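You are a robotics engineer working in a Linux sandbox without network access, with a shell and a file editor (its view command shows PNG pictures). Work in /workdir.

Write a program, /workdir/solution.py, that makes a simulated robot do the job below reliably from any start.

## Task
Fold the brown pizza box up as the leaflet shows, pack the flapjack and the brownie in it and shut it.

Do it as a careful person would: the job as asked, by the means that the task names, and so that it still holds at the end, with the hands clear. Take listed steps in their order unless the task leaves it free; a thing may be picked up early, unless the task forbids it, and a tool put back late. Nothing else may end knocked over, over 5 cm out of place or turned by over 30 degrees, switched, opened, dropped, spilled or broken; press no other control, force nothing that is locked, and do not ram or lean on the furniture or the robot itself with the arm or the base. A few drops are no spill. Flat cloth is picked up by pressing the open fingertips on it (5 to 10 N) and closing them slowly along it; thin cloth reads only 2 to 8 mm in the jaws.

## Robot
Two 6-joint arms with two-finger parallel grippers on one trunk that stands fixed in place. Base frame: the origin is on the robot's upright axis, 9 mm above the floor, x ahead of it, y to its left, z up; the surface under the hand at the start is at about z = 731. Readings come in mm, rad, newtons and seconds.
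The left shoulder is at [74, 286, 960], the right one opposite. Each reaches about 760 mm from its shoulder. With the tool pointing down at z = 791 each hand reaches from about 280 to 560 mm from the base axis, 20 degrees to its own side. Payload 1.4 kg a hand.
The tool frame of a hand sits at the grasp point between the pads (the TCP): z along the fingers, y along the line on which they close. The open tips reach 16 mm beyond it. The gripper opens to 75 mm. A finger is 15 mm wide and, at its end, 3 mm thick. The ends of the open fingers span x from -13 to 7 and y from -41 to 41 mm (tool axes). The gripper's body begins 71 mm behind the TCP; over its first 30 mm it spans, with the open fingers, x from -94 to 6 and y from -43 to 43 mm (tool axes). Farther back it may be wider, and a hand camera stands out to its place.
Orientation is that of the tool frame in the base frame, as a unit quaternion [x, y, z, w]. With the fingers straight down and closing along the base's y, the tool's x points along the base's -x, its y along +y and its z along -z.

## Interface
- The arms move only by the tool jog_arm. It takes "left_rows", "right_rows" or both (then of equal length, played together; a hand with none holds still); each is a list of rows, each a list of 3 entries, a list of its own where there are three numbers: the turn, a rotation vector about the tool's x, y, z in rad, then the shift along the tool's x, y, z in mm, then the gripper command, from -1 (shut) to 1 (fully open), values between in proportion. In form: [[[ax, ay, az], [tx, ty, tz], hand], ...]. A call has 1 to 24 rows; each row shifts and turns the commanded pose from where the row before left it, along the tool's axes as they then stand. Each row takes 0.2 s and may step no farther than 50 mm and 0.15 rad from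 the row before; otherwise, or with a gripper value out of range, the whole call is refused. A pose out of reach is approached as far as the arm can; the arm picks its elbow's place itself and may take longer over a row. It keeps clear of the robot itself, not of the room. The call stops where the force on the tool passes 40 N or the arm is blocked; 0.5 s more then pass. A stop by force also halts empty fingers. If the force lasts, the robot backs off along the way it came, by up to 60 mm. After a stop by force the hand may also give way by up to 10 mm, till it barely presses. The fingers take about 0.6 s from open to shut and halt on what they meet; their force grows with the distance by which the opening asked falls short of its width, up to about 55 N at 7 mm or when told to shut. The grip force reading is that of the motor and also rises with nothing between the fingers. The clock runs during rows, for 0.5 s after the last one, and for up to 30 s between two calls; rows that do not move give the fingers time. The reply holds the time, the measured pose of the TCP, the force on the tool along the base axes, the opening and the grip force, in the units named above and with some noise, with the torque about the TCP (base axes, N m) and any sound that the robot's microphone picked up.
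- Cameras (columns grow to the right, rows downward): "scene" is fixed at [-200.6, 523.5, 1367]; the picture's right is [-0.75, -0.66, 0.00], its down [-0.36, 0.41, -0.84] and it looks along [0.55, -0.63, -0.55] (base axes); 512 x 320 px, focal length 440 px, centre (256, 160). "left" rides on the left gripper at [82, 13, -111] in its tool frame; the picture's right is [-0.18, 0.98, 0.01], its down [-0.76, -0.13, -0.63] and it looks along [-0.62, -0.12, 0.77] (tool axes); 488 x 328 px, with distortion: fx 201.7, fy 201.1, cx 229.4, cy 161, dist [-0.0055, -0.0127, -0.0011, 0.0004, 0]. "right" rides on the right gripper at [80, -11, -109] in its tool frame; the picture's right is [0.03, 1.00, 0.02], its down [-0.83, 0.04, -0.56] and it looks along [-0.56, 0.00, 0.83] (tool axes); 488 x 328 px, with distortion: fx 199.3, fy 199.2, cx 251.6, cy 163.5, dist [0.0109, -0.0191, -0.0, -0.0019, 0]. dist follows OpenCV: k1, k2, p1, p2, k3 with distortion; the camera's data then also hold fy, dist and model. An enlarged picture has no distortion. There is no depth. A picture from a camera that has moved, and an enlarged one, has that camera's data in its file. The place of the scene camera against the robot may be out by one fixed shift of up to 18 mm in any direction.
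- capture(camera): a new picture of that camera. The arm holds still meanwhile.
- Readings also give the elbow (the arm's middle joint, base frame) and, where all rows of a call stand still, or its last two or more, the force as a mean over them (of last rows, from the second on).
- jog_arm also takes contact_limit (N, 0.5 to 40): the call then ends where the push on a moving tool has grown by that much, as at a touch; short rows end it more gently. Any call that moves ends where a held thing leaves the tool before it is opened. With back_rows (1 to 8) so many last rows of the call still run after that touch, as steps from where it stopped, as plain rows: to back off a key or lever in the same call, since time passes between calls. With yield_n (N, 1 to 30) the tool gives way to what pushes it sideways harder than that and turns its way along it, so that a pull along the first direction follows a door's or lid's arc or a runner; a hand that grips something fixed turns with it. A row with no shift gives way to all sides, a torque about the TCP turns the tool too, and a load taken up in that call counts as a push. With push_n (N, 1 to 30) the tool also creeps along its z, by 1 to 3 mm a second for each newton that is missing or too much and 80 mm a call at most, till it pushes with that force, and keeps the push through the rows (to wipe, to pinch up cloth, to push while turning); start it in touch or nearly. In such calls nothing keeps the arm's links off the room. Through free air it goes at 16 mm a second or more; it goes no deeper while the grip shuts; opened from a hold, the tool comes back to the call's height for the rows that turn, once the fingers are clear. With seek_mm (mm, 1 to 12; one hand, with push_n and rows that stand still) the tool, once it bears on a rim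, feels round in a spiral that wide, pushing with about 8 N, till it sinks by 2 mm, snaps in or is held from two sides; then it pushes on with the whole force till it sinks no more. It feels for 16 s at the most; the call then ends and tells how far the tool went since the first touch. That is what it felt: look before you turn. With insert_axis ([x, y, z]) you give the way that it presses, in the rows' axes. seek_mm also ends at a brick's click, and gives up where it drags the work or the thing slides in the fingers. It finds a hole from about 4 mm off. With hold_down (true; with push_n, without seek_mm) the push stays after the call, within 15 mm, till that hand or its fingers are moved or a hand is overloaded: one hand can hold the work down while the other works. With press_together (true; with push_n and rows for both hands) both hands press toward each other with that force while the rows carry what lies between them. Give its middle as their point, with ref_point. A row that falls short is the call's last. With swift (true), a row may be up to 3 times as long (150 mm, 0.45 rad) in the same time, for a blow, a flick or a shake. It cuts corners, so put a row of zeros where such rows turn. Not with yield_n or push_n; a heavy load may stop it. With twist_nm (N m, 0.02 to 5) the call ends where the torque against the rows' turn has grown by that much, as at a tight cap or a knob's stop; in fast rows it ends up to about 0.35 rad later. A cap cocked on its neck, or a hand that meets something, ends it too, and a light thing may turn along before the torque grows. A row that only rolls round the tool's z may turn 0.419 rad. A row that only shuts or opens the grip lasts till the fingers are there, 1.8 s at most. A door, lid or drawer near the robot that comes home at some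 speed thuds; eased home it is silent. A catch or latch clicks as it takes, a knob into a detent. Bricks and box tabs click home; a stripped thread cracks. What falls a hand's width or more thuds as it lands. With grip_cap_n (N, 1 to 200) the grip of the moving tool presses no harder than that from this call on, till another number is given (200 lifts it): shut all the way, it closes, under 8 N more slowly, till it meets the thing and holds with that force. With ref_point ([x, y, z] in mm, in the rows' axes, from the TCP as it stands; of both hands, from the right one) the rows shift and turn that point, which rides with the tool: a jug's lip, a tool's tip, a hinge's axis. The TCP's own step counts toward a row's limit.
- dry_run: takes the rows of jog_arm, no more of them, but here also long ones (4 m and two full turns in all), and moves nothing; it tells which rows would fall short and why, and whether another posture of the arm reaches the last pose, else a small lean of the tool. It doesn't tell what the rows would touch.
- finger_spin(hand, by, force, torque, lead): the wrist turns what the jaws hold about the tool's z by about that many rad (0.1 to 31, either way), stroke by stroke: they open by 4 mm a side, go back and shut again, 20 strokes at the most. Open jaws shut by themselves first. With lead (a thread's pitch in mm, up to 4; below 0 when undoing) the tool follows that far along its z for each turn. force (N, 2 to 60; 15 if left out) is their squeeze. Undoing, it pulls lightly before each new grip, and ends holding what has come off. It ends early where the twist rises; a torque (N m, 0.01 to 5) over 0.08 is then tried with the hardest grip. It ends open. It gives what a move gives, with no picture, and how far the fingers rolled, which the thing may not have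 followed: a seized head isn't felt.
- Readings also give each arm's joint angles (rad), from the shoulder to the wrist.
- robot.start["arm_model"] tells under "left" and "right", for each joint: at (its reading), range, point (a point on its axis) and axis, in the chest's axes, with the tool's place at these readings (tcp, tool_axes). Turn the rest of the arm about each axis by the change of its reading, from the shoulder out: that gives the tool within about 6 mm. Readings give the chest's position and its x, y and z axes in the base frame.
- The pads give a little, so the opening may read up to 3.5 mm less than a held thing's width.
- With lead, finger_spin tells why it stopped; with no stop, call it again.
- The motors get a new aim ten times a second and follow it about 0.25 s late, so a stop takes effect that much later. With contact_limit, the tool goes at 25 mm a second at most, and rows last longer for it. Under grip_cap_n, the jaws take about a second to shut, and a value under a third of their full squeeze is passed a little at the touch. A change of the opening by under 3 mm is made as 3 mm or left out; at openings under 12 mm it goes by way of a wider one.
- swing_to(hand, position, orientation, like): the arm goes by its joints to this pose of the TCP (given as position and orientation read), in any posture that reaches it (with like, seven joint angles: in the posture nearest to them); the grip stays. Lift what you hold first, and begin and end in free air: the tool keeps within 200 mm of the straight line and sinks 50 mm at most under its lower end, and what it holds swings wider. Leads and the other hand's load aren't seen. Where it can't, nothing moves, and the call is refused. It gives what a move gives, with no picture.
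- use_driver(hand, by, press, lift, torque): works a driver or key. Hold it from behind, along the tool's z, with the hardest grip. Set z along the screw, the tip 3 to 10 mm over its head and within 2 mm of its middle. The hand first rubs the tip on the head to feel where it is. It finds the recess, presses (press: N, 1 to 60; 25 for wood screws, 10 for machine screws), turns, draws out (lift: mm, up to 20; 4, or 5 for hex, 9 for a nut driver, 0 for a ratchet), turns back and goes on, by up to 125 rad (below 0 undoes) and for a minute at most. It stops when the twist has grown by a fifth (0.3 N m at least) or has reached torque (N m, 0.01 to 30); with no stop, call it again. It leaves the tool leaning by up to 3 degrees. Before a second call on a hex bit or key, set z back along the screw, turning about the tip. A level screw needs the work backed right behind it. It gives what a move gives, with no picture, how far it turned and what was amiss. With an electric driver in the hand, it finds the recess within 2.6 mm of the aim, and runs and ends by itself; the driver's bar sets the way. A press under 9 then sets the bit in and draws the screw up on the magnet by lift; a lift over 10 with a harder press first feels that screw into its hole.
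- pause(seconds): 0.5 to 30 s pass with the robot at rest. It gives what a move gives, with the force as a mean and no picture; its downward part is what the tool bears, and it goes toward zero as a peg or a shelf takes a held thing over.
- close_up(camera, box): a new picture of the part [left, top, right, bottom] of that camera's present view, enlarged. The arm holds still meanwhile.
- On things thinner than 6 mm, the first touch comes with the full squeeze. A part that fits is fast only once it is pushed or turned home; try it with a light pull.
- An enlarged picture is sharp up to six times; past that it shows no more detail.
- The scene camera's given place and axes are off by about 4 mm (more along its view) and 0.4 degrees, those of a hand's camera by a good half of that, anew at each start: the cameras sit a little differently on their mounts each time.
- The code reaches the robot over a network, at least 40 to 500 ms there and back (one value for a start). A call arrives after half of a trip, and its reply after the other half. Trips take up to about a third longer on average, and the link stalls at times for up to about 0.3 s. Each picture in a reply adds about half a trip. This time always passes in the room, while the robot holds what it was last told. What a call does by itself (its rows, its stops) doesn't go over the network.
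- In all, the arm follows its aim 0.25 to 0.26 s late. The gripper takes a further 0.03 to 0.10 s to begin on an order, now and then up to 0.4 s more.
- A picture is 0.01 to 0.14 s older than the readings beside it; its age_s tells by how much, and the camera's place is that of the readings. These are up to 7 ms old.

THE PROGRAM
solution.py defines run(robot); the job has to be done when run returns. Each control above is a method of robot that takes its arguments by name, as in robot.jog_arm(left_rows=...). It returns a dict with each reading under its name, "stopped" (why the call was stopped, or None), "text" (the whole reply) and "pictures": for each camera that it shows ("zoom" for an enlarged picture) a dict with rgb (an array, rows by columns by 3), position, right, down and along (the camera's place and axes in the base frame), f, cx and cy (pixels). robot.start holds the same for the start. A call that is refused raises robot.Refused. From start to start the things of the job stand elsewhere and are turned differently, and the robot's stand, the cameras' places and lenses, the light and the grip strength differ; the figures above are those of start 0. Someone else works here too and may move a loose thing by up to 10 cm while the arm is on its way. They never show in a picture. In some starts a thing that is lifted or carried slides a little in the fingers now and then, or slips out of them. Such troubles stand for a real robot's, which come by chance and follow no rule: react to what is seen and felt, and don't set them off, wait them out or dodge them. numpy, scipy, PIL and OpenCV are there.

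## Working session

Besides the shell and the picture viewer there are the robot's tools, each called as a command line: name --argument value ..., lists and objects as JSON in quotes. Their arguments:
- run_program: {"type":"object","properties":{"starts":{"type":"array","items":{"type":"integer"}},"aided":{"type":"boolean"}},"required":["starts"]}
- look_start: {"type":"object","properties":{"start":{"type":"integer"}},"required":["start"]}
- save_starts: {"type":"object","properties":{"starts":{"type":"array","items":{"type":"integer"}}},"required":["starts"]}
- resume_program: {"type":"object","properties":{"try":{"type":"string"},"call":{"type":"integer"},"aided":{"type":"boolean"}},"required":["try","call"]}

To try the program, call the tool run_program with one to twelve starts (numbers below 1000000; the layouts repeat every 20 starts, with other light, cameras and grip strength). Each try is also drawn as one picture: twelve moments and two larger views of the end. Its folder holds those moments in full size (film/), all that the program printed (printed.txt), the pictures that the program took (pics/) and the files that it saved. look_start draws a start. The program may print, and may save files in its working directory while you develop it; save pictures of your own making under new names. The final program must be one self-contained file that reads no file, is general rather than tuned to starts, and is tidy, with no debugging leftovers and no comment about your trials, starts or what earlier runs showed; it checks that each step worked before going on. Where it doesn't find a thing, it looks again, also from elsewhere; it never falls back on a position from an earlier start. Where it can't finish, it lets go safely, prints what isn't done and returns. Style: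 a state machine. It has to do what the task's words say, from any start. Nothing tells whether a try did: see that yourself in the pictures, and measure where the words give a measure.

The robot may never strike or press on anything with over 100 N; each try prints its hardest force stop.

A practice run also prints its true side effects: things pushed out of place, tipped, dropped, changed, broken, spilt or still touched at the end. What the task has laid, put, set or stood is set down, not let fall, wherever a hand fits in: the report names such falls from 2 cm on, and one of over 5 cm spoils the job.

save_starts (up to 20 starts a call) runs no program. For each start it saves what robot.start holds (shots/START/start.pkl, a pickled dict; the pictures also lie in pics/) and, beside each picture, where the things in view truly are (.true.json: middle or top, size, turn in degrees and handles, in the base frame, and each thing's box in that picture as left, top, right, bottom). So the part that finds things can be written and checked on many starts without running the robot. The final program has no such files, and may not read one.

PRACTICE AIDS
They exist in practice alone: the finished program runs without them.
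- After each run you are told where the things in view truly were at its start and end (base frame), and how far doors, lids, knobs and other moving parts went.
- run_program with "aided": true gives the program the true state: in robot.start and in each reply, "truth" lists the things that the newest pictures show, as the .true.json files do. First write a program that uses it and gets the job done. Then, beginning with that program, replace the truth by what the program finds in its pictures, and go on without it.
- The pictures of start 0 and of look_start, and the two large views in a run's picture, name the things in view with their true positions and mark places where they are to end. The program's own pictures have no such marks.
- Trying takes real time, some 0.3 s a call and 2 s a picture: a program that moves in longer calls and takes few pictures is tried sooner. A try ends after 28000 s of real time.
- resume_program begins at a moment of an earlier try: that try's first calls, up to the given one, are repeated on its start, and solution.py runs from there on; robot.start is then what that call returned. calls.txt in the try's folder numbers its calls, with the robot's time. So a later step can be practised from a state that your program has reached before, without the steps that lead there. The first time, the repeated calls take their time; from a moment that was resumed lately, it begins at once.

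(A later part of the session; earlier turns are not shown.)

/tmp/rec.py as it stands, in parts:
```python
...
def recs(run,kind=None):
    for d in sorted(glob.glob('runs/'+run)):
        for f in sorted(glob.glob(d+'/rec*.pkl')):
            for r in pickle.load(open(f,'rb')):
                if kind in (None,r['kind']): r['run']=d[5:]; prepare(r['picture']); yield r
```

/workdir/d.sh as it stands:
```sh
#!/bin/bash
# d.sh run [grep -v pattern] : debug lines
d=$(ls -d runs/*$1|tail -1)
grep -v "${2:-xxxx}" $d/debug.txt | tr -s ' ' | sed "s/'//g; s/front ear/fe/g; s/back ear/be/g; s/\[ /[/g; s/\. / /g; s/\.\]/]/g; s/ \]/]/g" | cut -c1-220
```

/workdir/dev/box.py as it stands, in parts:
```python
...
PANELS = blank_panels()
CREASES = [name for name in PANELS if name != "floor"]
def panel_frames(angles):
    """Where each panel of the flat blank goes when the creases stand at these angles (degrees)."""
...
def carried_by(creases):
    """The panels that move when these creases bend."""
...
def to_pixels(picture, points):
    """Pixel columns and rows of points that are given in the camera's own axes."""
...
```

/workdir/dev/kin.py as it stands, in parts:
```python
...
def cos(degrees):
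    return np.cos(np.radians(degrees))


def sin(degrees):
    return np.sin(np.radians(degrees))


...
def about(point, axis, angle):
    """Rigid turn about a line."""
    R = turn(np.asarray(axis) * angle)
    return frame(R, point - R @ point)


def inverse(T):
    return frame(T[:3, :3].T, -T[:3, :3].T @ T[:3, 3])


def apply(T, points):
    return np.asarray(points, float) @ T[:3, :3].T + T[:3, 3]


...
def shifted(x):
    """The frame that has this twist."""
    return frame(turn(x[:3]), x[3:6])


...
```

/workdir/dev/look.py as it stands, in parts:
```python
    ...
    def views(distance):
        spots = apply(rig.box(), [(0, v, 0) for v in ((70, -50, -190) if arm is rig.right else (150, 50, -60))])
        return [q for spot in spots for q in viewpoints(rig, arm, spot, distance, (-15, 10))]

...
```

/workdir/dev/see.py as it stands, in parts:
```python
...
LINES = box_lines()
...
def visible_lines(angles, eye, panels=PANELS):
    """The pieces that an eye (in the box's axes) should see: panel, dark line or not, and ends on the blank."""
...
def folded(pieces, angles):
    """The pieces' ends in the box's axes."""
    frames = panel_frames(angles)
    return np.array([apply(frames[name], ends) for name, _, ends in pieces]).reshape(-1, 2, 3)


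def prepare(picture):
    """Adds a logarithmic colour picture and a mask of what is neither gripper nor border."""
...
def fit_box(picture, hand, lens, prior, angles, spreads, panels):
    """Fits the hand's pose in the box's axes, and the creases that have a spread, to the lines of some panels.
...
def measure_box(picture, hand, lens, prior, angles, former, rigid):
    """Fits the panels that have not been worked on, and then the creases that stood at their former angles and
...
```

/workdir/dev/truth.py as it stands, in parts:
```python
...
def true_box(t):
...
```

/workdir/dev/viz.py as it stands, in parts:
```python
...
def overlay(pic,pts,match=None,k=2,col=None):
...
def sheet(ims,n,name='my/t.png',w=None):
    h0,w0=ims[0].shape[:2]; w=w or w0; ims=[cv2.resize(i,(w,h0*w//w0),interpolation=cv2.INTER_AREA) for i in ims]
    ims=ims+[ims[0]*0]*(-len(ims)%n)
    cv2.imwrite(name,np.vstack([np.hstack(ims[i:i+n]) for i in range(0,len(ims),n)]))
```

```bash
cd /workdir && ./d.sh 057_start9 "follow|look|choose" | grep -v "follow\|look\|choose" | cut -c1-190 | sed -n '18,200p' | sed 's/seen [lr] [^[]*//' 
```

```text
[134] pry side- 12 2.5 67.8
[138] [371 -168 -7] [-2 3 -0] side- 18(19)
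[138] == sides 6 t=420
[166] bent side- 96
[174] [371 -168 -7] [7 2 4] side- 78(68)
[174] == sides 7 t=555
[175] == ears 1 t=555
[187] ear be+ 48
[193] [381 -169 -3] [1 7 2] be+ 27(25)
[193] == ears 2 t=603
[202] ear be+ 167
[208] [384 -164 -1] [-3 3 -0] be+ 99(97)
[208] == ears 3 t=644
[215] ear be- 136
[221] [384 -165 -1] [-2 3 -0] side- 67(62) be- 73(73)
[221] == ears 4 t=685
[233] ear fe+ 138
[239] [384 -164 -1] [-2 3 -0] fe+ 81(81)
[239] == ears 5 t=732
[251] ear fe- 135
[257] [385 -164 -1] [-3 2 -0] fe- 77(78)
[257] == ears 6 t=784
[258] == front_wall 1 t=784
[269] pry inner 12 2.5 67.0
[273] [385 -164 -1] [-3 -2 -1] top 0(5) inner 5(1)
[273] == front_wall 2 t=821
[283] pry inner 10 3.5 66.4
[288] [385 -170 -1] [-3 -5 -1] top 0(8) inner 8(3)
[288] == front_wall 3 t=852
[298] pry inner 14 1.5 65.0
[302] [386 -177 -2] [-4 -12 -0] top 0(9) inner 10(4)
[302] == front_wall 4 t=882
[325] [386 -192 -2] [-4 3 -0] front 3(0) top 2(9) inner 7(5)
[325] == front_wall 5 t=939
[349] [386 -192 -1] [-4 3 -0] front 11(10) top 3(10) inner 9(5)
[349] == front_wall 6 t=994
[376] [386 -192 -1] [-4 4 -0] front 50(56) top 21(20) inner 17(6) side+ 78(69)
[376] == front_wall 7 t=1057
[377] == inner_wall 1 t=1057
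[377] ! place roll_and_lock [387 -192 -2] [370 -80 4] 0.5 2
[394] == inner_wall 2 t=1100
[431] [369 -81 5] [-3 3 -1] front 54(56) top 26(38) inner 48(6)
[431] == inner_wall 3 t=1178
[465] pinched 79 90 16 nan 92 90 121 box [-5 4 -0] tilt 0 tip [-47.5 86.6 47.3] err [-2.5 -1.3 32.2] F [-4 15 13] w 31.4
[468] F 5 90 83 8 89 88 92 117 box [-3 -2 0] tilt 0 tip [-45.1 81.1 53.6] err [4.3 -6.9 39.2] F [2 1 16] w 9.2
[469] F 10 90 83 8 89 88 92 117 box [-3 -2 0] tilt 0 tip [-45.6 81 52.7] err [3.8 -7 38.4] F [4 1 20] w 9.2
[470] F 15 90 83 8 89 88 92 117 box [-3 -2 0] tilt 0 tip [-46.5 81.2 52.3] err [3 -6.8 38] F [5 3 24] w 9.2
[471] F 20 90 85 6 89 88 92 117 box [-18 -0 2] tilt 0 tip [-62.4 83.2 51.5] err [-13 -4.7 37.2] F [8 -1 26] w 9.2
[472] F 25 89 86 6 89 88 92 117 box [-18 -0 2] tilt 0 tip [-63.1 83.8 50] err [-13.7 -4.2 35.7] F [8 -1 30] w 9.2
[473] F 30 88 88 4 89 88 90 116 box [-18 -0 2] tilt 0 tip [-64.6 85.6 46.9] err [-15.2 -2.3 32.6] F [14 -4 32] w 9.2
[474] F 35 88 88 4 89 89 90 115 box [-18 -0 2] tilt 0 tip [-64.8 85.6 46.6] err [-15.4 -2.4 32.3] F [13 -3 35] w 9.2
[481] [371 -82 4] [-7 -19 1] front 54(56) top 24(52) inner 53(7) fe+ 78(82) fe- 75(80)
[481] == inner_wall 4 t=1282
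[521] [368 -106 5] [-4 5 -0] front 54(56) top 26(52) inner 51(7) fe- 75(80)
[521] == inner_wall 5 t=1360
[558] [369 -106 6] [-4 5 -1] front 54(56) top 27(53) inner 51(8) fe- 75(80)
[558] == inner_wall 6 t=1436
[598] [370 -105 5] [-5 5 -1] front 54(56) top 28(53) inner 53(8) fe- 75(80)
[598] == inner_wall 7 t=1516
[640] [370 -105 5] [-6 5 -0] front 53(56) top 27(53) inner 50(8) fe- 75(81)
[640] == inner_wall 8 t=1596
[683] [371 -105 5] [-6 5 -1] front 53(56) top 27(53) inner 51(8) fe- 75(81)
[683] == inner_wall 9 t=1679
[723] [370 -105 5] [-5 5 -1] front 53(56) top 28(53) inner 50(8) fe- 75(81)
[723] == inner_wall 10 t=1756
[765] [371 -105 5] [-6 6 -0] front 53(56) top 27(53) inner 54(8) fe- 75(81)
[765] == inner_wall 11 t=1838
[806] [372 -104 5] [-6 5 -1] front 53(56) top 26(53) inner 51(8) fe- 75(81)
[806] == inner_wall 12 t=1917
[849] [372 -104 5] [-5 5 -1] front 54(56) top 27(53) inner 54(8) fe- 75(81)
[849] == inner_wall 13 t=1999
[849] end t=1999 wall=2666 cpu=80 21:28:00
```

```bash
cd /workdir && ./d.sh 057_start13 "look\|choose" | sed 's/seen [lr] [^[]*//; s/follow //' | awk '/== front_wall 1/{p=1} p' | grep -v "^\[[0-9]*\] ==" | awk '{k=$2; if (k==last && k ~ /^[0-9]$/) {buf=$0} else {if (buf) print buf; buf=""; if (k ~ /^[0-9]$/) buf=$0; else print}; last=k}' | cut -c1-150 | head -90
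```

```text
[264] pry inner 12 2.5 70.1
[268] [423 -143 -0] [12 -9 1] inner 5(2)
[278] pry inner 10 3.5 68.4
[282] [427 -149 1] [9 -8 -0] top 0(7) inner 11(6)
[292] 0 [2 2 0] [1.4 -1.4 -3.7] [0 0] 4 10 8 73 76 75 80
[293] 1 [2.2 1.8 -0.3] [1.4 -2.6 -4.1] [0 0] 9 14 11 73 76 75 80
[294] 2 [2.4 1.2 -0.7] [1.7 -3.2 -3.6] [0 0] 16 17 14 73 76 75 80
[295] 3 [2.5 0.4 -1] [-0.8 -1.2 -3.2] [-0.1 0] 26 18 14 73 76 75 80
[296] 4 [2.5 0 -1.3] [-3.2 1.4 4.1] [-0.1 0] 36 18 14 73 76 75 80
[302] [427 -154 1] [8 -2 -1] front 15(14) top 2(9) inner 12(7)
[312] 0 [2 1 0] [3.5 1.5 0.5] [0 0] 23 13 11 73 76 75 80
[313] 1 [2.3 1.5 0] [-3.3 2 0.4] [0 0] 40 17 14 73 76 75 80
[314] 2 [2 1.5 0.1] [4.6 -1.1 0.6] [0 0] 52 17 14 73 76 75 80
[315] 3 [2.6 1.3 0.1] [2 -1.3 0.2] [0 0] 72 17 14 73 76 83 84
[316] 4 [2.9 1.2 0.2] [2.2 -2.9 -0.8] [0 0] 90 17 14 73 76 93 92
[318] 5 [4.6 0.5 -0] [5 -4.2 -0.5] [-0 -0] 95 26 20 73 76 106 111
[320] 6 [6.6 -0.4 -0.2] [3.2 -4.8 -1] [-0 -0] 95 47 21 77 77 114 113
[327] [427 -154 1] [8 -3 -1] front 50(53) top 22(23) inner 23(9) fe+ 75(80)
[328] ! place roll_and_lock [427 -154 2] [370 -80 4] 0.5 2
[357] 0 [3 0.5 0] [0.5 -1.1 -0.1] [0 0] 77 26 9 nan 78 86 86
[358] 1 [3.2 0.4 -0] [0.6 -1.8 -0.8] [0 0] 88 34 13 nan 78 91 91
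[360] 2 [4.8 0.1 -0.2] [3.6 -0.9 -1.4] [0 0] 92 38 20 nan 79 98 98
[361] 3 [5.7 0 -0.4] [1.8 -0.8 -1] [0.1 -0] 91 41 46 nan 81 97 97
[363] 4 [6.6 0 -0.5] [3.2 -3.1 -0] [0.2 -0.3] 91 40 66 nan 83 96 96
[364] 5 [7 0 -0.5] [2.3 -5.5 1.2] [0.2 -0.3] 90 41 88 nan 84 92 92
[365] 6 [7.2 0 -0.4] [4.4 -8.8 1.2] [0.2 -0.3] 88 44 97 nan 85 89 89
[366] ! stopped in row 11 (left hand): the held thing left the tool;
[368] ! stopped in row 6 (left hand): the held thing left the tool; 
[369] pinched 91 58 122 nan 88 90 90 box [10 -1 -1] tilt 0 tip [-44.6 88.2 23.1] err [0.4 0.2 8.1] F [-2 3 4] w 8.2
[372] F 5 90 59 120 88 88 90 90 box [16 -7 -0] tilt 1 tip [-43.6 82.5 25] err [5.9 -5.5 10.7] F [-2 1 9] w 8.2
[373] F 10 90 59 120 88 88 90 90 box [16 -6 -0] tilt 2 tip [-43.9 83.5 24.3] err [5.6 -4.4 10.1] F [-4 4 14] w 8.2
[374] F 15 90 60 120 88 88 90 90 box [16 -6 -0] tilt 2 tip [-45.1 83.4 23.8] err [4.4 -4.5 9.5] F [2 -1 17] w 8.4
[375] F 20 90 60 120 88 88 90 90 box [16 -6 0] tilt 2 tip [-45.3 84.3 22.4] err [4.2 -3.6 8.1] F [-2 2 23] w 8.4
[376] F 25 90 60 120 88 88 90 90 box [16 -5 0] tilt 2 tip [-46.8 85.3 20.4] err [2.7 -2.6 6.1] F [0 0 27] w 8.4
[377] F 30 90 60 119 88 88 90 90 box [16 -5 0] tilt 2 tip [-48.4 86.4 16.1] err [1 -1.5 1.8] F [-1 1 30] w 8.4
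[378] F 35 90 60 119 88 88 90 90 box [16 -5 0] tilt 2 tip [-48.5 86.2 15.7] err [1 -1.7 1.4] F [2 -2 31] w 8.4
[385] [371 -80 4] [6 11 -1] front 56(54) top 36(33) inner 70(71)
[396] 0 [3 0.5 0] [-0.9 -16.5 3.8] [0 0] 38 40 75 nan 83 76 81
[397] 1 [2.7 0 0.4] [-17.4 -25.3 3.3] [0.1 -0.1] 12 45 92 nan 83 81 81
[398] 2 [1 0 0.7] [-21.5 -20 3.1] [0.1 -0.1] 2 49 97 nan 83 80 78
[399] 3 [1 0 1] [-18.7 -15.7 4.2] [0.1 -0.1] -0 48 96 nan 84 80 77
[400] 4 [1 0 1.4] [-17 -12.7 4] [0.1 0] 0 48 96 nan 84 80 76
[402] pinched 20 51 117 nan 84 90 93 box [10 -1 -0] tilt 0 tip [-44.3 83.3 19.5] err [0.7 -4.6 4.4] F [-5 7 3] w 9.1
[405] F 5 21 52 120 81 81 89 93 box [9 -1 -0] tilt 0 tip [-47.6 83.4 18.8] err [1.8 -4.5 4.5] F [-6 4 8] w 9.1
[406] F 10 20 51 119 84 80 89 93 box [9 -1 -0] tilt 0 tip [-51.3 83.1 19.4] err [-1.9 -4.9 5.1] F [-5 2 12] w 9.4
[407] F 15 19 50 118 92 80 89 93 box [9 -1 -0] tilt 0 tip [-58.7 83.9 20.4] err [-9.2 -4.1 6.1] F [-5 2 17] w 9.4
[408] F 20 19 50 118 92 80 89 93 box [9 -1 -0] tilt 0 tip [-58.7 84 19.5] err [-9.3 -4 5.3] F [1 -2 21] w 9.4
[409] F 25 19 50 118 92 80 89 93 box [9 -1 -0] tilt 0 tip [-59.8 84.6 17.4] err [-10.3 -3.3 3.1] F [1 -3 25] w 9.4
[410] F 30 19 50 118 92 80 89 93 box [9 -1 -0] tilt 0 tip [-61.4 86 13.3] err [-11.9 -1.9 -1] F [2 -3 28] w 9.4
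[411] F 35 19 50 118 92 80 89 93 box [9 -1 -0] tilt 0 tip [-61.7 86.2 12.8] err [-12.2 -1.7 -1.5] F [1 -3 30] w 9.4
[418] [367 -68 4] [15 5 -2] front 62(19) top 32(34) inner 60(72)
[429] 0 [3 0.5 0] [-3.9 -6.3 1.2] [0 0] 6 34 72 nan 80 80 81
[430] 1 [1.9 0 0.1] [-6.2 -4.2 2.1] [0 0] 0 33 72 nan 80 80 81
[431] 2 [1 0 0.3] [-2.9 -1.9 0.4] [0 0] -0 29 67 nan 80 80 81
[432] 3 [1 0 0.4] [-4.2 -0.4 -0.4] [0 0] -0 26 61 nan 80 80 81
[433] 4 [1 0 0.3] [-1.9 0.2 0.9] [0.1 -0] -0 25 58 nan 80 80 81
[435] pinched 13 26 57 nan 80 80 97 box [11 -1 -0] tilt 0 tip [-53 82 17.5] err [2.1 -6 2.5] F [-5 6 1] w 8.2
[438] F 5 6 26 57 91 79 79 89 box [19 -5 -1] tilt 0 tip [-61.2 82.9 26.9] err [-1.8 -5 12.6] F [-4 1 10] w 7.9
[439] F 10 0 26 57 92 79 79 89 box [19 -5 -1] tilt 0 tip [-62.2 83.3 25.6] err [-2.8 -4.6 11.3] F [-5 2 14] w 7.9
[440] F 15 0 26 57 92 79 79 89 box [19 -5 -1] tilt 0 tip [-62.4 83.2 24.7] err [-3 -4.8 10.4] F [-1 -1 18] w 7.9
[441] F 20 0 26 57 92 79 79 89 box [19 -5 -1] tilt 0 tip [-63.1 83.6 23.8] err [-3.6 -4.4 9.5] F [-3 -0 24] w 7.9
[442] F 25 0 26 57 92 79 79 88 box [19 -5 -1] tilt 0 tip [-64.8 84.6 21.8] err [-5.4 -3.4 7.5] F [-0 -2 27] w 7.9
[443] F 30 3 26 57 nan 79 79 86 box [19 -4 -1] tilt 3 tip [-70.9 89.2 17.3] err [-11.5 1.3 3] F [2 -4 30] w 7.9
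[444] F 35 5 27 57 nan 78 79 85 box [18 -2 -2] tilt 5 tip [-74.5 91.7 23.3] err [-15 3.7 9] F [4 -4 6] w 8.4
[447] ! reset left [-11 76 125 -89 3 3]
[452] [372 -62 2] [26 -17 -2] front 70(14) top 36(27) inner 63(57)
[469] 0 [19.3 1.5 -2] [4.2 -1 -1.9] [0.2 0.1] -0 27 57 nan 92 80 69
[471] 1 [20 0 -2] [12.3 -6.1 -0.9] [0.4 0.1] -0 27 57 nan 92 80 68
[477] [388 -79 1] [10 -0 -1] front 83(13) top 31(27) inner 57(57) side- 78(83) fe- 79(70)
[484] 0 [3 0.5 0] [-2.4 -0.7 3.7] [0 0] 8 27 57 nan 80 80 32
[485] 1 [2.6 0.4 0.3] [-7.1 -4.4 7.2] [0 0.1] 3 27 57 nan 77 80 23
[486] 2 [1.8 0 1] [-3.3 -1.5 2.5] [0 0.1] 2 27 57 nan 77 80 27
[487] 3 [1.5 0 1.3] [-1.5 -1.3 -1.2] [0 0.1] 0 26 57 nan 77 80 29
[489] pinched 13 26 57 nan 77 80 48 box [9 -1 -1] tilt 0 tip [-59.8 82.1 18.3] err [2.2 -5.9 3.2] F [-5 6 2] w 8.9
[492] F 5 3 26 57 92 77 80 48 box [16 -0 -2] tilt 0 tip [-65.8 84.1 22.3] err [0.7 -3.8 8] F [-5 2 9] w 8.6
[493] F 10 0 26 57 92 77 80 48 box [16 -0 -2] tilt 0 tip [-66.5 84.5 21.5] err [-0.1 -3.4 7.2] F [-3 1 12] w 8.6
[494] F 15 0 26 57 92 77 80 48 box [16 -0 -2] tilt 0 tip [-67.2 85 20.2] err [-0.7 -3 6] F [-3 0 18] w 8.6
[495] F 20 1 26 57 92 76 79 48 box [16 0 -2] tilt 1 tip [-75.3 87.5 19.5] err [-8.8 -0.5 5.2] F [0 -2 22] w 8.4
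[496] F 25 1 26 57 92 75 79 47 box [16 0 -2] tilt 1 tip [-76.8 88.3 18] err [-10.4 0.4 3.7] F [-2 -1 26] w 8.4
[497] F 30 1 26 57 92 74 79 46 box [16 0 -2] tilt 1 tip [-78.8 89.6 13.5] err [-12.3 1.7 -0.8] F [1 -3 29] w 8.4
[498] F 35 2 26 57 nan 70 79 40 box [16 0 -2] tilt 3 tip [-81.2 91.2 13.2] err [-14.7 3.3 -1.1] F [-3 -0 31] w 8.4
[505] [389 -78 1] [14 8 -3] front 86(13) top 31(26) inner 54(57) be+ 81(77) side- 80(68) fe- 75(48) be- 76(80)
[513] 0 [3 0.5 0] [-7.9 -4.6 8.8] [0 0] 9 26 57 nan 69 77 31
[514] 1 [1.7 0 0.8] [-2.7 -0.2 3.2] [0 0] 8 26 57 nan 69 77 34
[515] 2 [1.4 0 1.1] [-0.9 0.7 -0.4] [0 0] 4 26 57 nan 69 77 34
[516] 3 [1.3 0.3 1.1] [-1 -0.9 -1.9] [0 0] 1 26 57 nan 69 77 32
[518] pinched 13 26 57 nan 69 77 48 box [11 1 -1] tilt 0 tip [-60.6 81 18.2] err [1.5 -7 3.2] F [-6 6 1] w 8.4
[521] F 5 1 26 57 92 69 75 48 box [17 0 -2] tilt 1 tip [-68.6 84.2 21.1] err [-2.1 -3.8 6.8] F [-10 4 8] w 8.4
[522] F 10 1 26 57 92 69 75 48 box [17 0 -2] tilt 1 tip [-69.1 84.1 20.6] err [-2.7 -3.8 6.3] F [-2 -1 12] w 8.4
[523] F 15 1 26 57 92 69 75 48 box [17 0 -2] tilt 1 tip [-73.3 85.5 19.7] err [-6.9 -2.4 5.4] F [-3 -0 17] w 8.4
```

```bash
cd /workdir
cat /tmp/rec.py dev/viz.py; cat > /tmp/ev.py <<'E'
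import sys,pickle,glob,time; sys.path[:0]=['/workdir/dev','/tmp']
from see import *; from truth import *; from viz import *
def load(pat):
    for d in sorted(glob.glob('/workdir/runs/'+pat)):
        for f in sorted(glob.glob(d+'/rec*.pkl')):
            for r in pickle.load(open(f,'rb')):
                if r['kind']=='box': r['run']=d.split('/')[-1]; yield r
E
grep -h " seen \| look " runs/057*/debug.txt | wc -l; for s in 0 3 7 12 13; do echo start $s; ./d.sh 057_start$s | grep " seen \| look " | python3 -c "
import sys,re
for l in sys.stdin:
    b=[m.group(0) for m in re.finditer(r'(\S+) (-?\d+)\((-?\d+)\)',l) if abs(int(m[2])-int(m[3]))>5 and m[1] not in('top','inner')]
    if b: print(l.split()[0],l.split()[1][0],l.split()[2],*b,end='; ')
print()"; done
```

```text
import sys,pickle,glob; sys.path.insert(0,'dev')
import builtins
from viz import *
from truth import *
np.set_printoptions(precision=1,suppress=True,linewidth=200)
def recs(run,kind=None):
    for d in sorted(glob.glob('runs/'+run)):
        for f in sorted(glob.glob(d+'/rec*.pkl')):
            for r in pickle.load(open(f,'rb')):
                if kind in (None,r['kind']): r['run']=d[5:]; prepare(r['picture']); yield r
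from see import *  #DEV
def overlay(pic,pts,match=None,k=2,col=None):
    im=cv2.resize(pic['rgb'][...,::-1],None,fx=k,fy=k,interpolation=cv2.INTER_CUBIC)
    e=(to_pixels(pic,pts)+.5)*k-.5
    for i,(a,b) in enumerate(e):
        if pts[i,:,2].min()<30 or abs(e[i]).max()>4000: continue
        m=1 if match is None else min(1,match[i]*2)
        a,b=a+(b-a)*.3,a+(b-a)*.7
        cv2.line(im,tuple((a*16).astype(int)),tuple((b*16).astype(int)),col or ((255,60,0) if m>.5 else (0,0,255)),1,cv2.LINE_AA,4)
    return im
def sheet(ims,n,name='my/t.png',w=None):
    h0,w0=ims[0].shape[:2]; w=w or w0; ims=[cv2.resize(i,(w,h0*w//w0),interpolation=cv2.INTER_AREA) for i in ims]
    ims=ims+[ims[0]*0]*(-len(ims)%n)
    cv2.imwrite(name,np.vstack([np.hstack(ims[i:i+n]) for i in range(0,len(ims),n)]))
303
start 0

start 3
[65] s r side+ 12(5); [136] s r side+ 85(79); [139] l r side+ 86(79); 
start 7
[96] s r side+ 44(60); [98] s r side+ 75(60); [100] s r side+ 93(60); [103] s r side+ 20(60); [161] s r side- 8(0); [205] l r side+ 88(82); [241] s r side- 73(84); [243] l r side- 77(84); [268] s r side- 73(84); [270] l r side- 77(84); [295] s r side- 73(84); 
start 12
[116] s r side+ 85(72) fe+ 0(-16); [118] l r side+ 84(72) fe+ 0(-16); [126] l r side+ 77(71) fe+ 0(-15); [129] l r fe+ 0(-15); [141] s r fe+ 0(-13); [144] l r fe+ 0(-13); [172] s r fe+ 0(-13); [174] l r fe+ 0(-13); [199] s r side+ 88(82) fe+ 0(-13) side- 76(84); [202] l r fe+ 0(-13) side- 76(84); [217] s r fe+ 0(-13) side- 73(84); [219] l r fe+ 0(-13) side- 73(84); [231] s r fe+ 0(-13) side- 74(84); [244] s r fe+ 0(-13); [246] l l fe+ 0(-13); 
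start 13
[218] s r side- 83(76); [221] l l side- 82(76); [418] s l front 62(19); [420] l l front 62(19); [452] s l front 70(14); [454] l l front 72(14); [477] s l front 83(13) fe- 79(70); [479] l l front 84(13) fe- 76(70); [505] s l front 86(13) side- 80(68) fe- 75(48); [507] l l front 86(13) side- 78(68) fe- 76(48) be- 74(80); [534] s l front 86(14) fe+ 80(73) side- 77(67) fe- 75(48) be- 72(80); [537] l r front 86(14) fe+ 80(73) side- 74(67) fe- 75(48); [555] l r front 85(14) fe+ 80(73) fe- 75(48); [557] l l front 87(14) fe- 74(48); [584] s l front 82(13) fe+ 76(68) fe- 74(48); [586] l l front 82(13) fe+ 75(68) fe- 74(48); [615] s l front 63(13) fe+ 75(64) fe- 74(48); [617] l l front 60(13) fe+ 76(64) fe- 74(48); [644] s l front 60(13) fe+ 76(64) fe- 74(47); [646] l l front 59(13) fe+ 76(64) fe- 73(47); 
```

```bash
cd /workdir && cat > /tmp/v1.py <<'E'
import sys; sys.path.insert(0,'/tmp')
from rec import *
want=[tuple(a.split(':')) for a in sys.argv[1:]]; ims=[]
for run in sorted({w[0] for w in want}):
  for r in recs(run,'box'):
    if (run,str(r['call'])) in want:
        T,lens,prior,angles,former,rigid=r['args']; p=r['picture']
        base,bent=measure_box(p,*r['args']); ang=true_box(r['truth'])[1]
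        cam=T@shifted(base.shift)@lens; mv=carried_by(former)
        k=5; P=apply(inverse(cam),folded(visible_lines({**angles,**ang},cam[:3,3],mv),{**angles,**ang}))
        Q=apply(inverse(cam),folded(visible_lines(bent.angles,cam[:3,3],mv),bent.angles))
        a=overlay(p,P,k=k,col=(0,200,0)); b=overlay(p,Q,k=k,col=(255,0,0)); o=overlay(p,Q[:0],k=k)
        im=np.where((b!=o).any(2)[...,None],b,a); c=(to_pixels(p,P).reshape(-1,2).mean(0)*k).astype(int)
        im=cv2.getRectSubPix(im,(1100,800),tuple(map(float,c))); cv2.putText(im,'%s %d eye %s'%(run,r['call'],cam[:3,3].round()),(5,30),0,1,(255,0,0),2); ims.append(im)
sheet(ims,2,w=900)
E
python3 /tmp/v1.py 057_start7:241 057_start7:96 057_start12:116 057_start12:199
```

```text
(no output)
```

View /workdir/my/t.png

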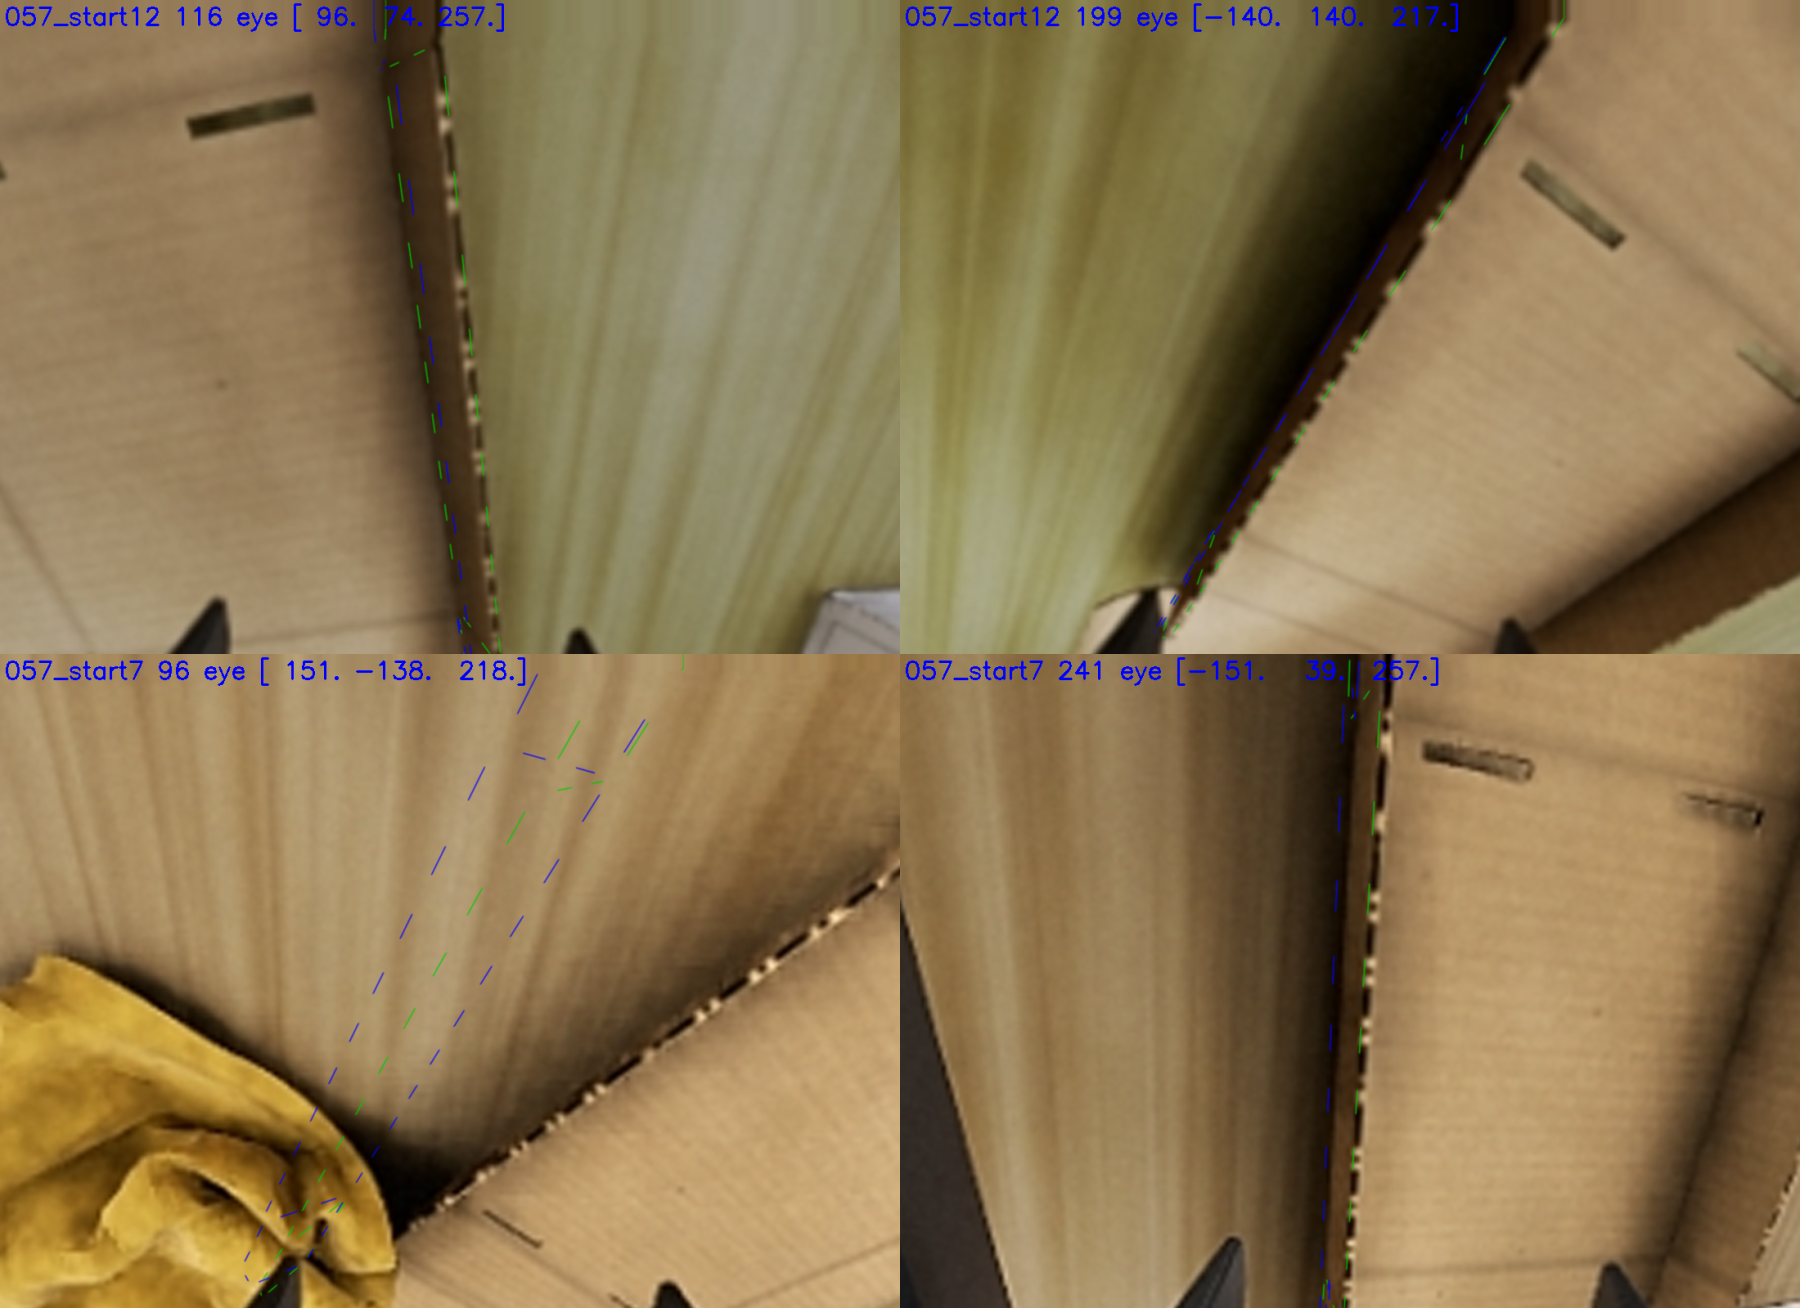

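```bash
cd /workdir && cat > /tmp/prep.py <<'E'
import sys; sys.path.insert(0,'/tmp')
from rec import *
out=[]
for r in recs(sys.argv[1],'box'):
    T,lens,prior,angles,former,rigid=r['args']; p=r['picture']
    if 'floor' not in r['truth']: continue
    ang=true_box(r['truth'])[1]
    if max(ang.values())<10 and not former: continue
    if out and out[-1]['run']==r['run']: ang={**out[-1]['ang'],**ang}
    A={**dict.fromkeys(CREASES,0.),**ang}
    f=fit_box(p,T,lens,prior,A,{},[n for n in PANELS if n not in carried_by([n for n in A if abs(A[n])>3])])
    if len(f.match)<16 or f.match.mean()<.5: continue
    out.append(dict(run=r['run'],call=r['call'],picture={k:v for k,v in p.items() if k not in('log','free','drawn')},cam=T@shifted(f.shift)@lens,ang=A,fresh=list(true_box(r['truth'])[1]),former=former))
pickle.dump(out,open('/tmp/views.pkl','wb')); print(len(out))
E
time python3 /tmp/prep.py '05[17]*'
cat > /tmp/sc.py <<'E'
import sys; sys.path.insert(0,'/tmp')
from rec import *
V=pickle.load(open('/tmp/views.pkl','rb'))
def marks(p,g=.02,s1=.7,s2=4):
    sl=[cv2.Sobel(p['log'],cv2.CV_32F,*d)/8 for d in((1,0),(0,1))]
    E=sum(s.mean(2)**2+4*s.var(2)*3 for s in sl)
    L=np.log(np.sqrt(cv2.GaussianBlur(E,(0,0),s1))+g)
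    return (L-cv2.GaussianBlur(L,(0,0),s2))*p['free']
def outline(name):
    return np.array([[*(a+(b-a)*s),1.5] for n,k,a,b,_ in LINES if (n==name and k=='edge') or (PANELS[n][0]==name and k=='crease') for s in np.arange(.1,1,.2)])
OUT={n:outline(n) for n in CREASES}
AS=np.arange(-10,126,1.5)
def scan(v,name):
    P=[]
    names=[n for n in carried_by([name])] if name.startswith('side') and 0 else [name]
    F=panel_frames(v['ang'])[PANELS[name][0]]; _,point,(du,dv),_=PANELS[name]
    P=np.array([apply(inverse(v['cam'])@F@about(np.array([*point,1.5]),(dv,-du,0),np.radians(a)),OUT[name]) for a in AS])
    return to_pixels(v['picture'],P).astype(np.float32)
for v in V:
    prepare(v['picture']); v['px']={n:scan(v,n) for n in v['fresh'] if n!='top' and (v['ang'][n]>10 or n in v['former'])}
def ev(**k):
    for v in V:
        M=marks(v['picture'],**k); v['s']={n:cv2.remap(M,px,None,cv2.INTER_LINEAR).sum(1)/5 for n,px in v['px'].items()}
    one=[];two=[];bad=[]
    for v,w in zip(V,V[1:]):
        for n in v['former']:
            if n not in v['s']: continue
            e=AS[v['s'][n].argmax()]-v['ang'][n]; one.append(e); e2=None
            if w['run']==v['run'] and n in w['s'] and w['call']-v['call']<5 and abs(w['ang'][n]-v['ang'][n])<1:
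                s=v['s'][n]+w['s'][n]; e2=AS[s.argmax()]-v['ang'][n]; two.append(e2)
            if abs(e)>5 or abs(e2 or 0)>5: bad.append('%s:%d %s %.0f e %.0f %s'%(v['run'],v['call'],n,v['ang'][n],e,e2 and round(e2)))
    one,two=np.array(one),np.array(two)
    print(k,len(one),(abs(one)>5).sum(),one[abs(one)<5].std().round(2),'|',len(two),(abs(two)>5).sum(),two[abs(two)<5].std().round(2)); return bad
if __name__=='__main__':
    print('\n'.join(ev()))
    for k in (dict(g=.01),dict(g=.04),dict(g=.08),dict(s1=1.1),dict(s2=2.5),dict(s2=7),dict(g=.05,s1=1,s2=5)): ev(**k)
E
time python3 /tmp/sc.py
```

```text
260
{} 151 71 1.68 | 74 12 1.71
051_start0:114 side+ 0 e 124 None
051_start0:126 side+ 0 e 125 None
051_start0:139 side+ 0 e 125 None
051_start0:154 side+ 0 e 125 None
051_start0:169 side+ 0 e 125 None
051_start0:184 side+ 0 e 125 None
051_start0:199 side+ 0 e 125 None
051_start0:214 side+ 12 e 9 6
051_start0:269 side- 0 e 53 None
051_start0:285 side- 0 e 51 None
051_start12:104 side+ 15 e 108 108
051_start12:120 side+ 25 e 100 0
051_start13:77 side+ 0 e 122 None
051_start13:92 side+ 0 e 122 None
051_start13:107 side+ 0 e 122 None
051_start13:131 side+ 0 e 122 None
051_start19:205 side- 18 e 36 0
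051_start3:103 side+ 0 e 125 None
051_start3:117 side+ 0 e 125 None
051_start3:131 side+ 0 e 125 None
051_start3:145 side+ 3 e 122 None
051_start3:159 side+ 3 e 122 None
051_start3:174 side+ 3 e 122 None
051_start3:188 side+ 4 e 122 None
051_start3:203 side+ 4 e 121 None
051_start3:218 side+ 4 e 122 None
051_start3:233 side+ 4 e 121 None
051_start3:248 side+ 4 e 120 None
051_start7:159 side+ 16 e 7 5
051_start7:176 side+ 16 e -8 4
051_start7:222 side- 18 e 36 2
057_start0:64 side+ 8 e 117 None
057_start0:79 side+ 13 e 109 7
057_start0:93 side+ 25 e 6 4
057_start0:147 side- 2 e 51 None
057_start0:172 side- 5 e 48 None
057_start0:190 side- 5 e 48 None
057_start12:66 side+ 14 e 106 0
057_start12:76 side+ 22 e 94 1
057_start12:116 side+ 72 e 17 -1
057_start12:141 side- 18 e 36 36
057_start12:340 front 0 e 94 None
057_start12:362 front 0 e 94 None
057_start12:381 front 0 e 94 None
057_start12:403 front 0 e 93 None
057_start12:425 front 0 e 94 None
057_start12:447 front 0 e 93 None
057_start12:469 front 0 e 94 None
057_start12:491 front 0 e 58 None
057_start12:513 front 0 e 93 None
057_start13:72 side+ 12 e 113 -1
057_start13:87 side+ 16 e 108 2
057_start13:418 front 19 e 43 63
057_start13:452 front 14 e 11 9
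057_start13:505 front 13 e 77 77
057_start13:534 front 14 e 78 62
057_start13:615 front 13 e 76 44
057_start13:644 front 13 e 77 44
057_start3:65 side+ 5 e 76 None
057_start3:81 side+ 6 e 118 None
057_start3:96 side+ 18 e 60 60
057_start3:239 side- 16 e 37 None
057_start7:147 side- 0 e 72 None
057_start7:161 side- 0 e 72 None
057_start7:175 side- 6 e 62 None
057_start7:189 side- 7 e 61 None
057_start7:203 side- 22 e 48 None
057_start9:63 side+ 0 e 125 None
057_start9:75 side+ 0 e 125 None
057_start9:89 side+ 17 e 108 1
057_start9:138 side- 19 e 36 None
{'g': 0.01} 151 70 1.71 | 74 12 1.74
{'g': 0.04} 151 71 1.68 | 74 13 1.68
{'g': 0.08} 151 71 1.71 | 74 11 1.8
{'s1': 1.1} 151 72 1.71 | 74 12 1.8
{'s2': 2.5} 151 69 1.77 | 74 12 1.87
{'s2': 7} 151 71 1.62 | 74 12 1.72
{'g': 0.05, 's1': 1, 's2': 5} 151 71 1.65 | 74 13 1.71
real	0m27.277s
user	0m51.473s
sys	0m0.742s

real	0m43.368s
user	0m42.613s
sys	0m0.821s
```

```bash
cd /workdir && cat > /tmp/sc.py <<'E'
import sys; sys.path.insert(0,'/tmp')
from rec import *
V=pickle.load(open('/tmp/views.pkl','rb'))
def marks(v,g=.02,s1=.7,s2=4,ori=1):
    p=v['picture']; gx,gy=[cv2.Sobel(p['log'],cv2.CV_32F,*d)/8 for d in((1,0),(0,1))]; o=[]
    for a in np.arange(8)*np.pi/8:
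        E=sum(s.mean(2)**2+12*s.var(2) for s in ([gy*np.cos(a)-gx*np.sin(a)] if ori else [gx,gy])).astype(np.float32)
        L=np.log(np.sqrt(cv2.GaussianBlur(E,(0,0),s1))+g)
        o.append((L-cv2.GaussianBlur(L,(0,0),s2))*p['free'])
    return np.array(o)
OUT={name:np.array([[[*(a+(b-a)*t),1.5] for t in(s,s+.25)] for n,k,a,b,_ in LINES if (n==name and k=='edge') or (PANELS[n][0]==name and k=='crease') for s in np.arange(0,1,.25)]) for name in PANELS}
AS=np.arange(-10,126,1.5)
def scan(v,name):
    P=[]; eye=v['cam'][:3,3]; mv=carried_by([name])
    for a in AS:
        F=panel_frames({**v['ang'],name:a})
        P.append(np.vstack([apply(inverse(v['cam'])@F[n],OUT[n]+[0,0,1.5*np.sign(apply(inverse(F[n]),eye)[2]-1.5)]) for n in mv]))
    P=to_pixels(v['picture'],np.array(P)); d=P[:,:,1]-P[:,:,0]; m=P.mean(2)
    rest=to_pixels(v['picture'],apply(inverse(v['cam']),folded([p for p in visible_lines(v['ang'],eye,[n for n in PANELS if n not in mv])],v['ang'])))
    F=panel_frames(v['ang']); cr=np.array([[[*a,3],[*b,3]] for n,k,a,b,_ in LINES if n==name and k=='crease'])
    rest=np.vstack([rest,to_pixels(v['picture'],apply(inverse(v['cam'])@F[PANELS[name][0]],cr))])
    mask=cv2.polylines(np.ones(v['picture']['free'].shape,np.float32),np.rint(np.clip(rest,-999,1999)).astype(np.int32),False,0,2)
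    w=np.linalg.norm(d,axis=2)*cv2.remap(mask,m.astype(np.float32),None,cv2.INTER_LINEAR)
    return np.array([np.rint(np.arctan2(d[...,1],d[...,0])*8/np.pi)%8,m[...,1],m[...,0]]),w
keep=[i for i,v in enumerate(V) if v['former'] or V[i-1]['former']]; V=[V[i] for i in keep]
for u,v in zip(V[-1:]+V,V):
    prepare(v['picture']); v['px']={n:scan(v,n) for n in v['fresh'] if n!='top' and (n in u['former'] or n in v['former'])}
def ev(**k):
    for v in V:
        M=marks(v,**k); v['s']={n:(ndimage.map_coordinates(M,c,order=1)*w).sum(1)/15 for n,(c,w) in v['px'].items()}
    one=[];two=[];bad=[]
    for v,w in zip(V,V[1:]):
        for n in v['former']:
            if n not in v['s']: continue
            e=AS[v['s'][n].argmax()]-v['ang'][n]; one.append(e); e2=None
            if w['run']==v['run'] and n in w['s'] and w['call']-v['call']<5 and abs(w['ang'][n]-v['ang'][n])<1:
                s=v['s'][n]+w['s'][n]; e2=AS[s.argmax()]-v['ang'][n]; two.append(e2)
            if abs(e)>5 or abs(e2 or 0)>5: bad.append('%s:%d %s %.0f e %.0f %s'%(v['run'][1:].replace('start',''),v['call'],n,v['ang'][n],e,e2 and round(e2)))
    one,two=np.array(one),np.array(two)
    print(k,len(one),(abs(one)>5).sum(),one[abs(one)<5].std().round(2),'|',len(two),(abs(two)>5).sum(),two[abs(two)<5].std().round(2),flush=True); return bad
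if __name__=='__main__':
    print('; '.join(ev()))
    for k in (dict(ori=0),dict(g=.06),dict(s2=7),dict(s2=2.5)): ev(**k)
E
time python3 /tmp/sc.py
```

```text
{} 151 37 2.13 | 110 0 2.0
51_0:114 side+ 0 e 122 None; 51_0:126 side+ 0 e 123 None; 51_0:169 side+ 0 e 122 None; 51_0:184 side+ 0 e 123 None; 51_0:214 side+ 12 e 8 4; 51_0:269 side- 0 e 56 3; 51_0:285 side- 0 e 53 None; 51_12:120 side+ 25 e 99 0; 51_13:77 side+ 0 e 120 None; 51_13:92 side+ 0 e 125 None; 51_13:107 side+ 0 e 119 None; 51_13:131 side+ 0 e 120 None; 51_19:191 side+ 81 e 5 4; 51_19:205 side- 18 e 38 -1; 51_19:333 back ear- 82 e 8 None; 51_3:117 side+ 0 e 122 None; 51_7:159 side+ 16 e 5 4; 51_7:176 side+ 16 e -8 1; 51_7:222 side- 18 e 36 -1; 57_0:93 side+ 25 e 6 1; 57_0:147 side- 2 e 52 None; 57_0:172 side- 5 e 48 0; 57_0:190 side- 5 e 48 0; 57_12:141 side- 18 e 38 2; 57_12:172 side+ 82 e -5 -1; 57_12:276 front ear- 83 e 9 None; 57_13:87 side+ 16 e 106 1; 57_13:418 front 19 e 43 0; 57_13:505 inner 57 e -6 0; 57_3:65 side+ 5 e 10 None; 57_3:96 side+ 18 e 6 5; 57_7:147 side- 0 e 75 0; 57_7:161 side- 0 e 75 0; 57_7:189 side- 7 e 67 0; 57_9:63 side+ 0 e 122 None; 57_9:75 side+ 0 e 122 None; 57_9:138 side- 19 e 36 None
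{'ori': 0} 151 35 2.11 | 110 0 1.88
{'g': 0.06} 151 34 2.14 | 110 0 1.92
{'s2': 7} 151 37 2.17 | 110 0 1.89
{'s2': 2.5} 151 34 2.1 | 110 2 1.98
real	2m8.299s
user	2m2.727s
sys	0m5.587s
```

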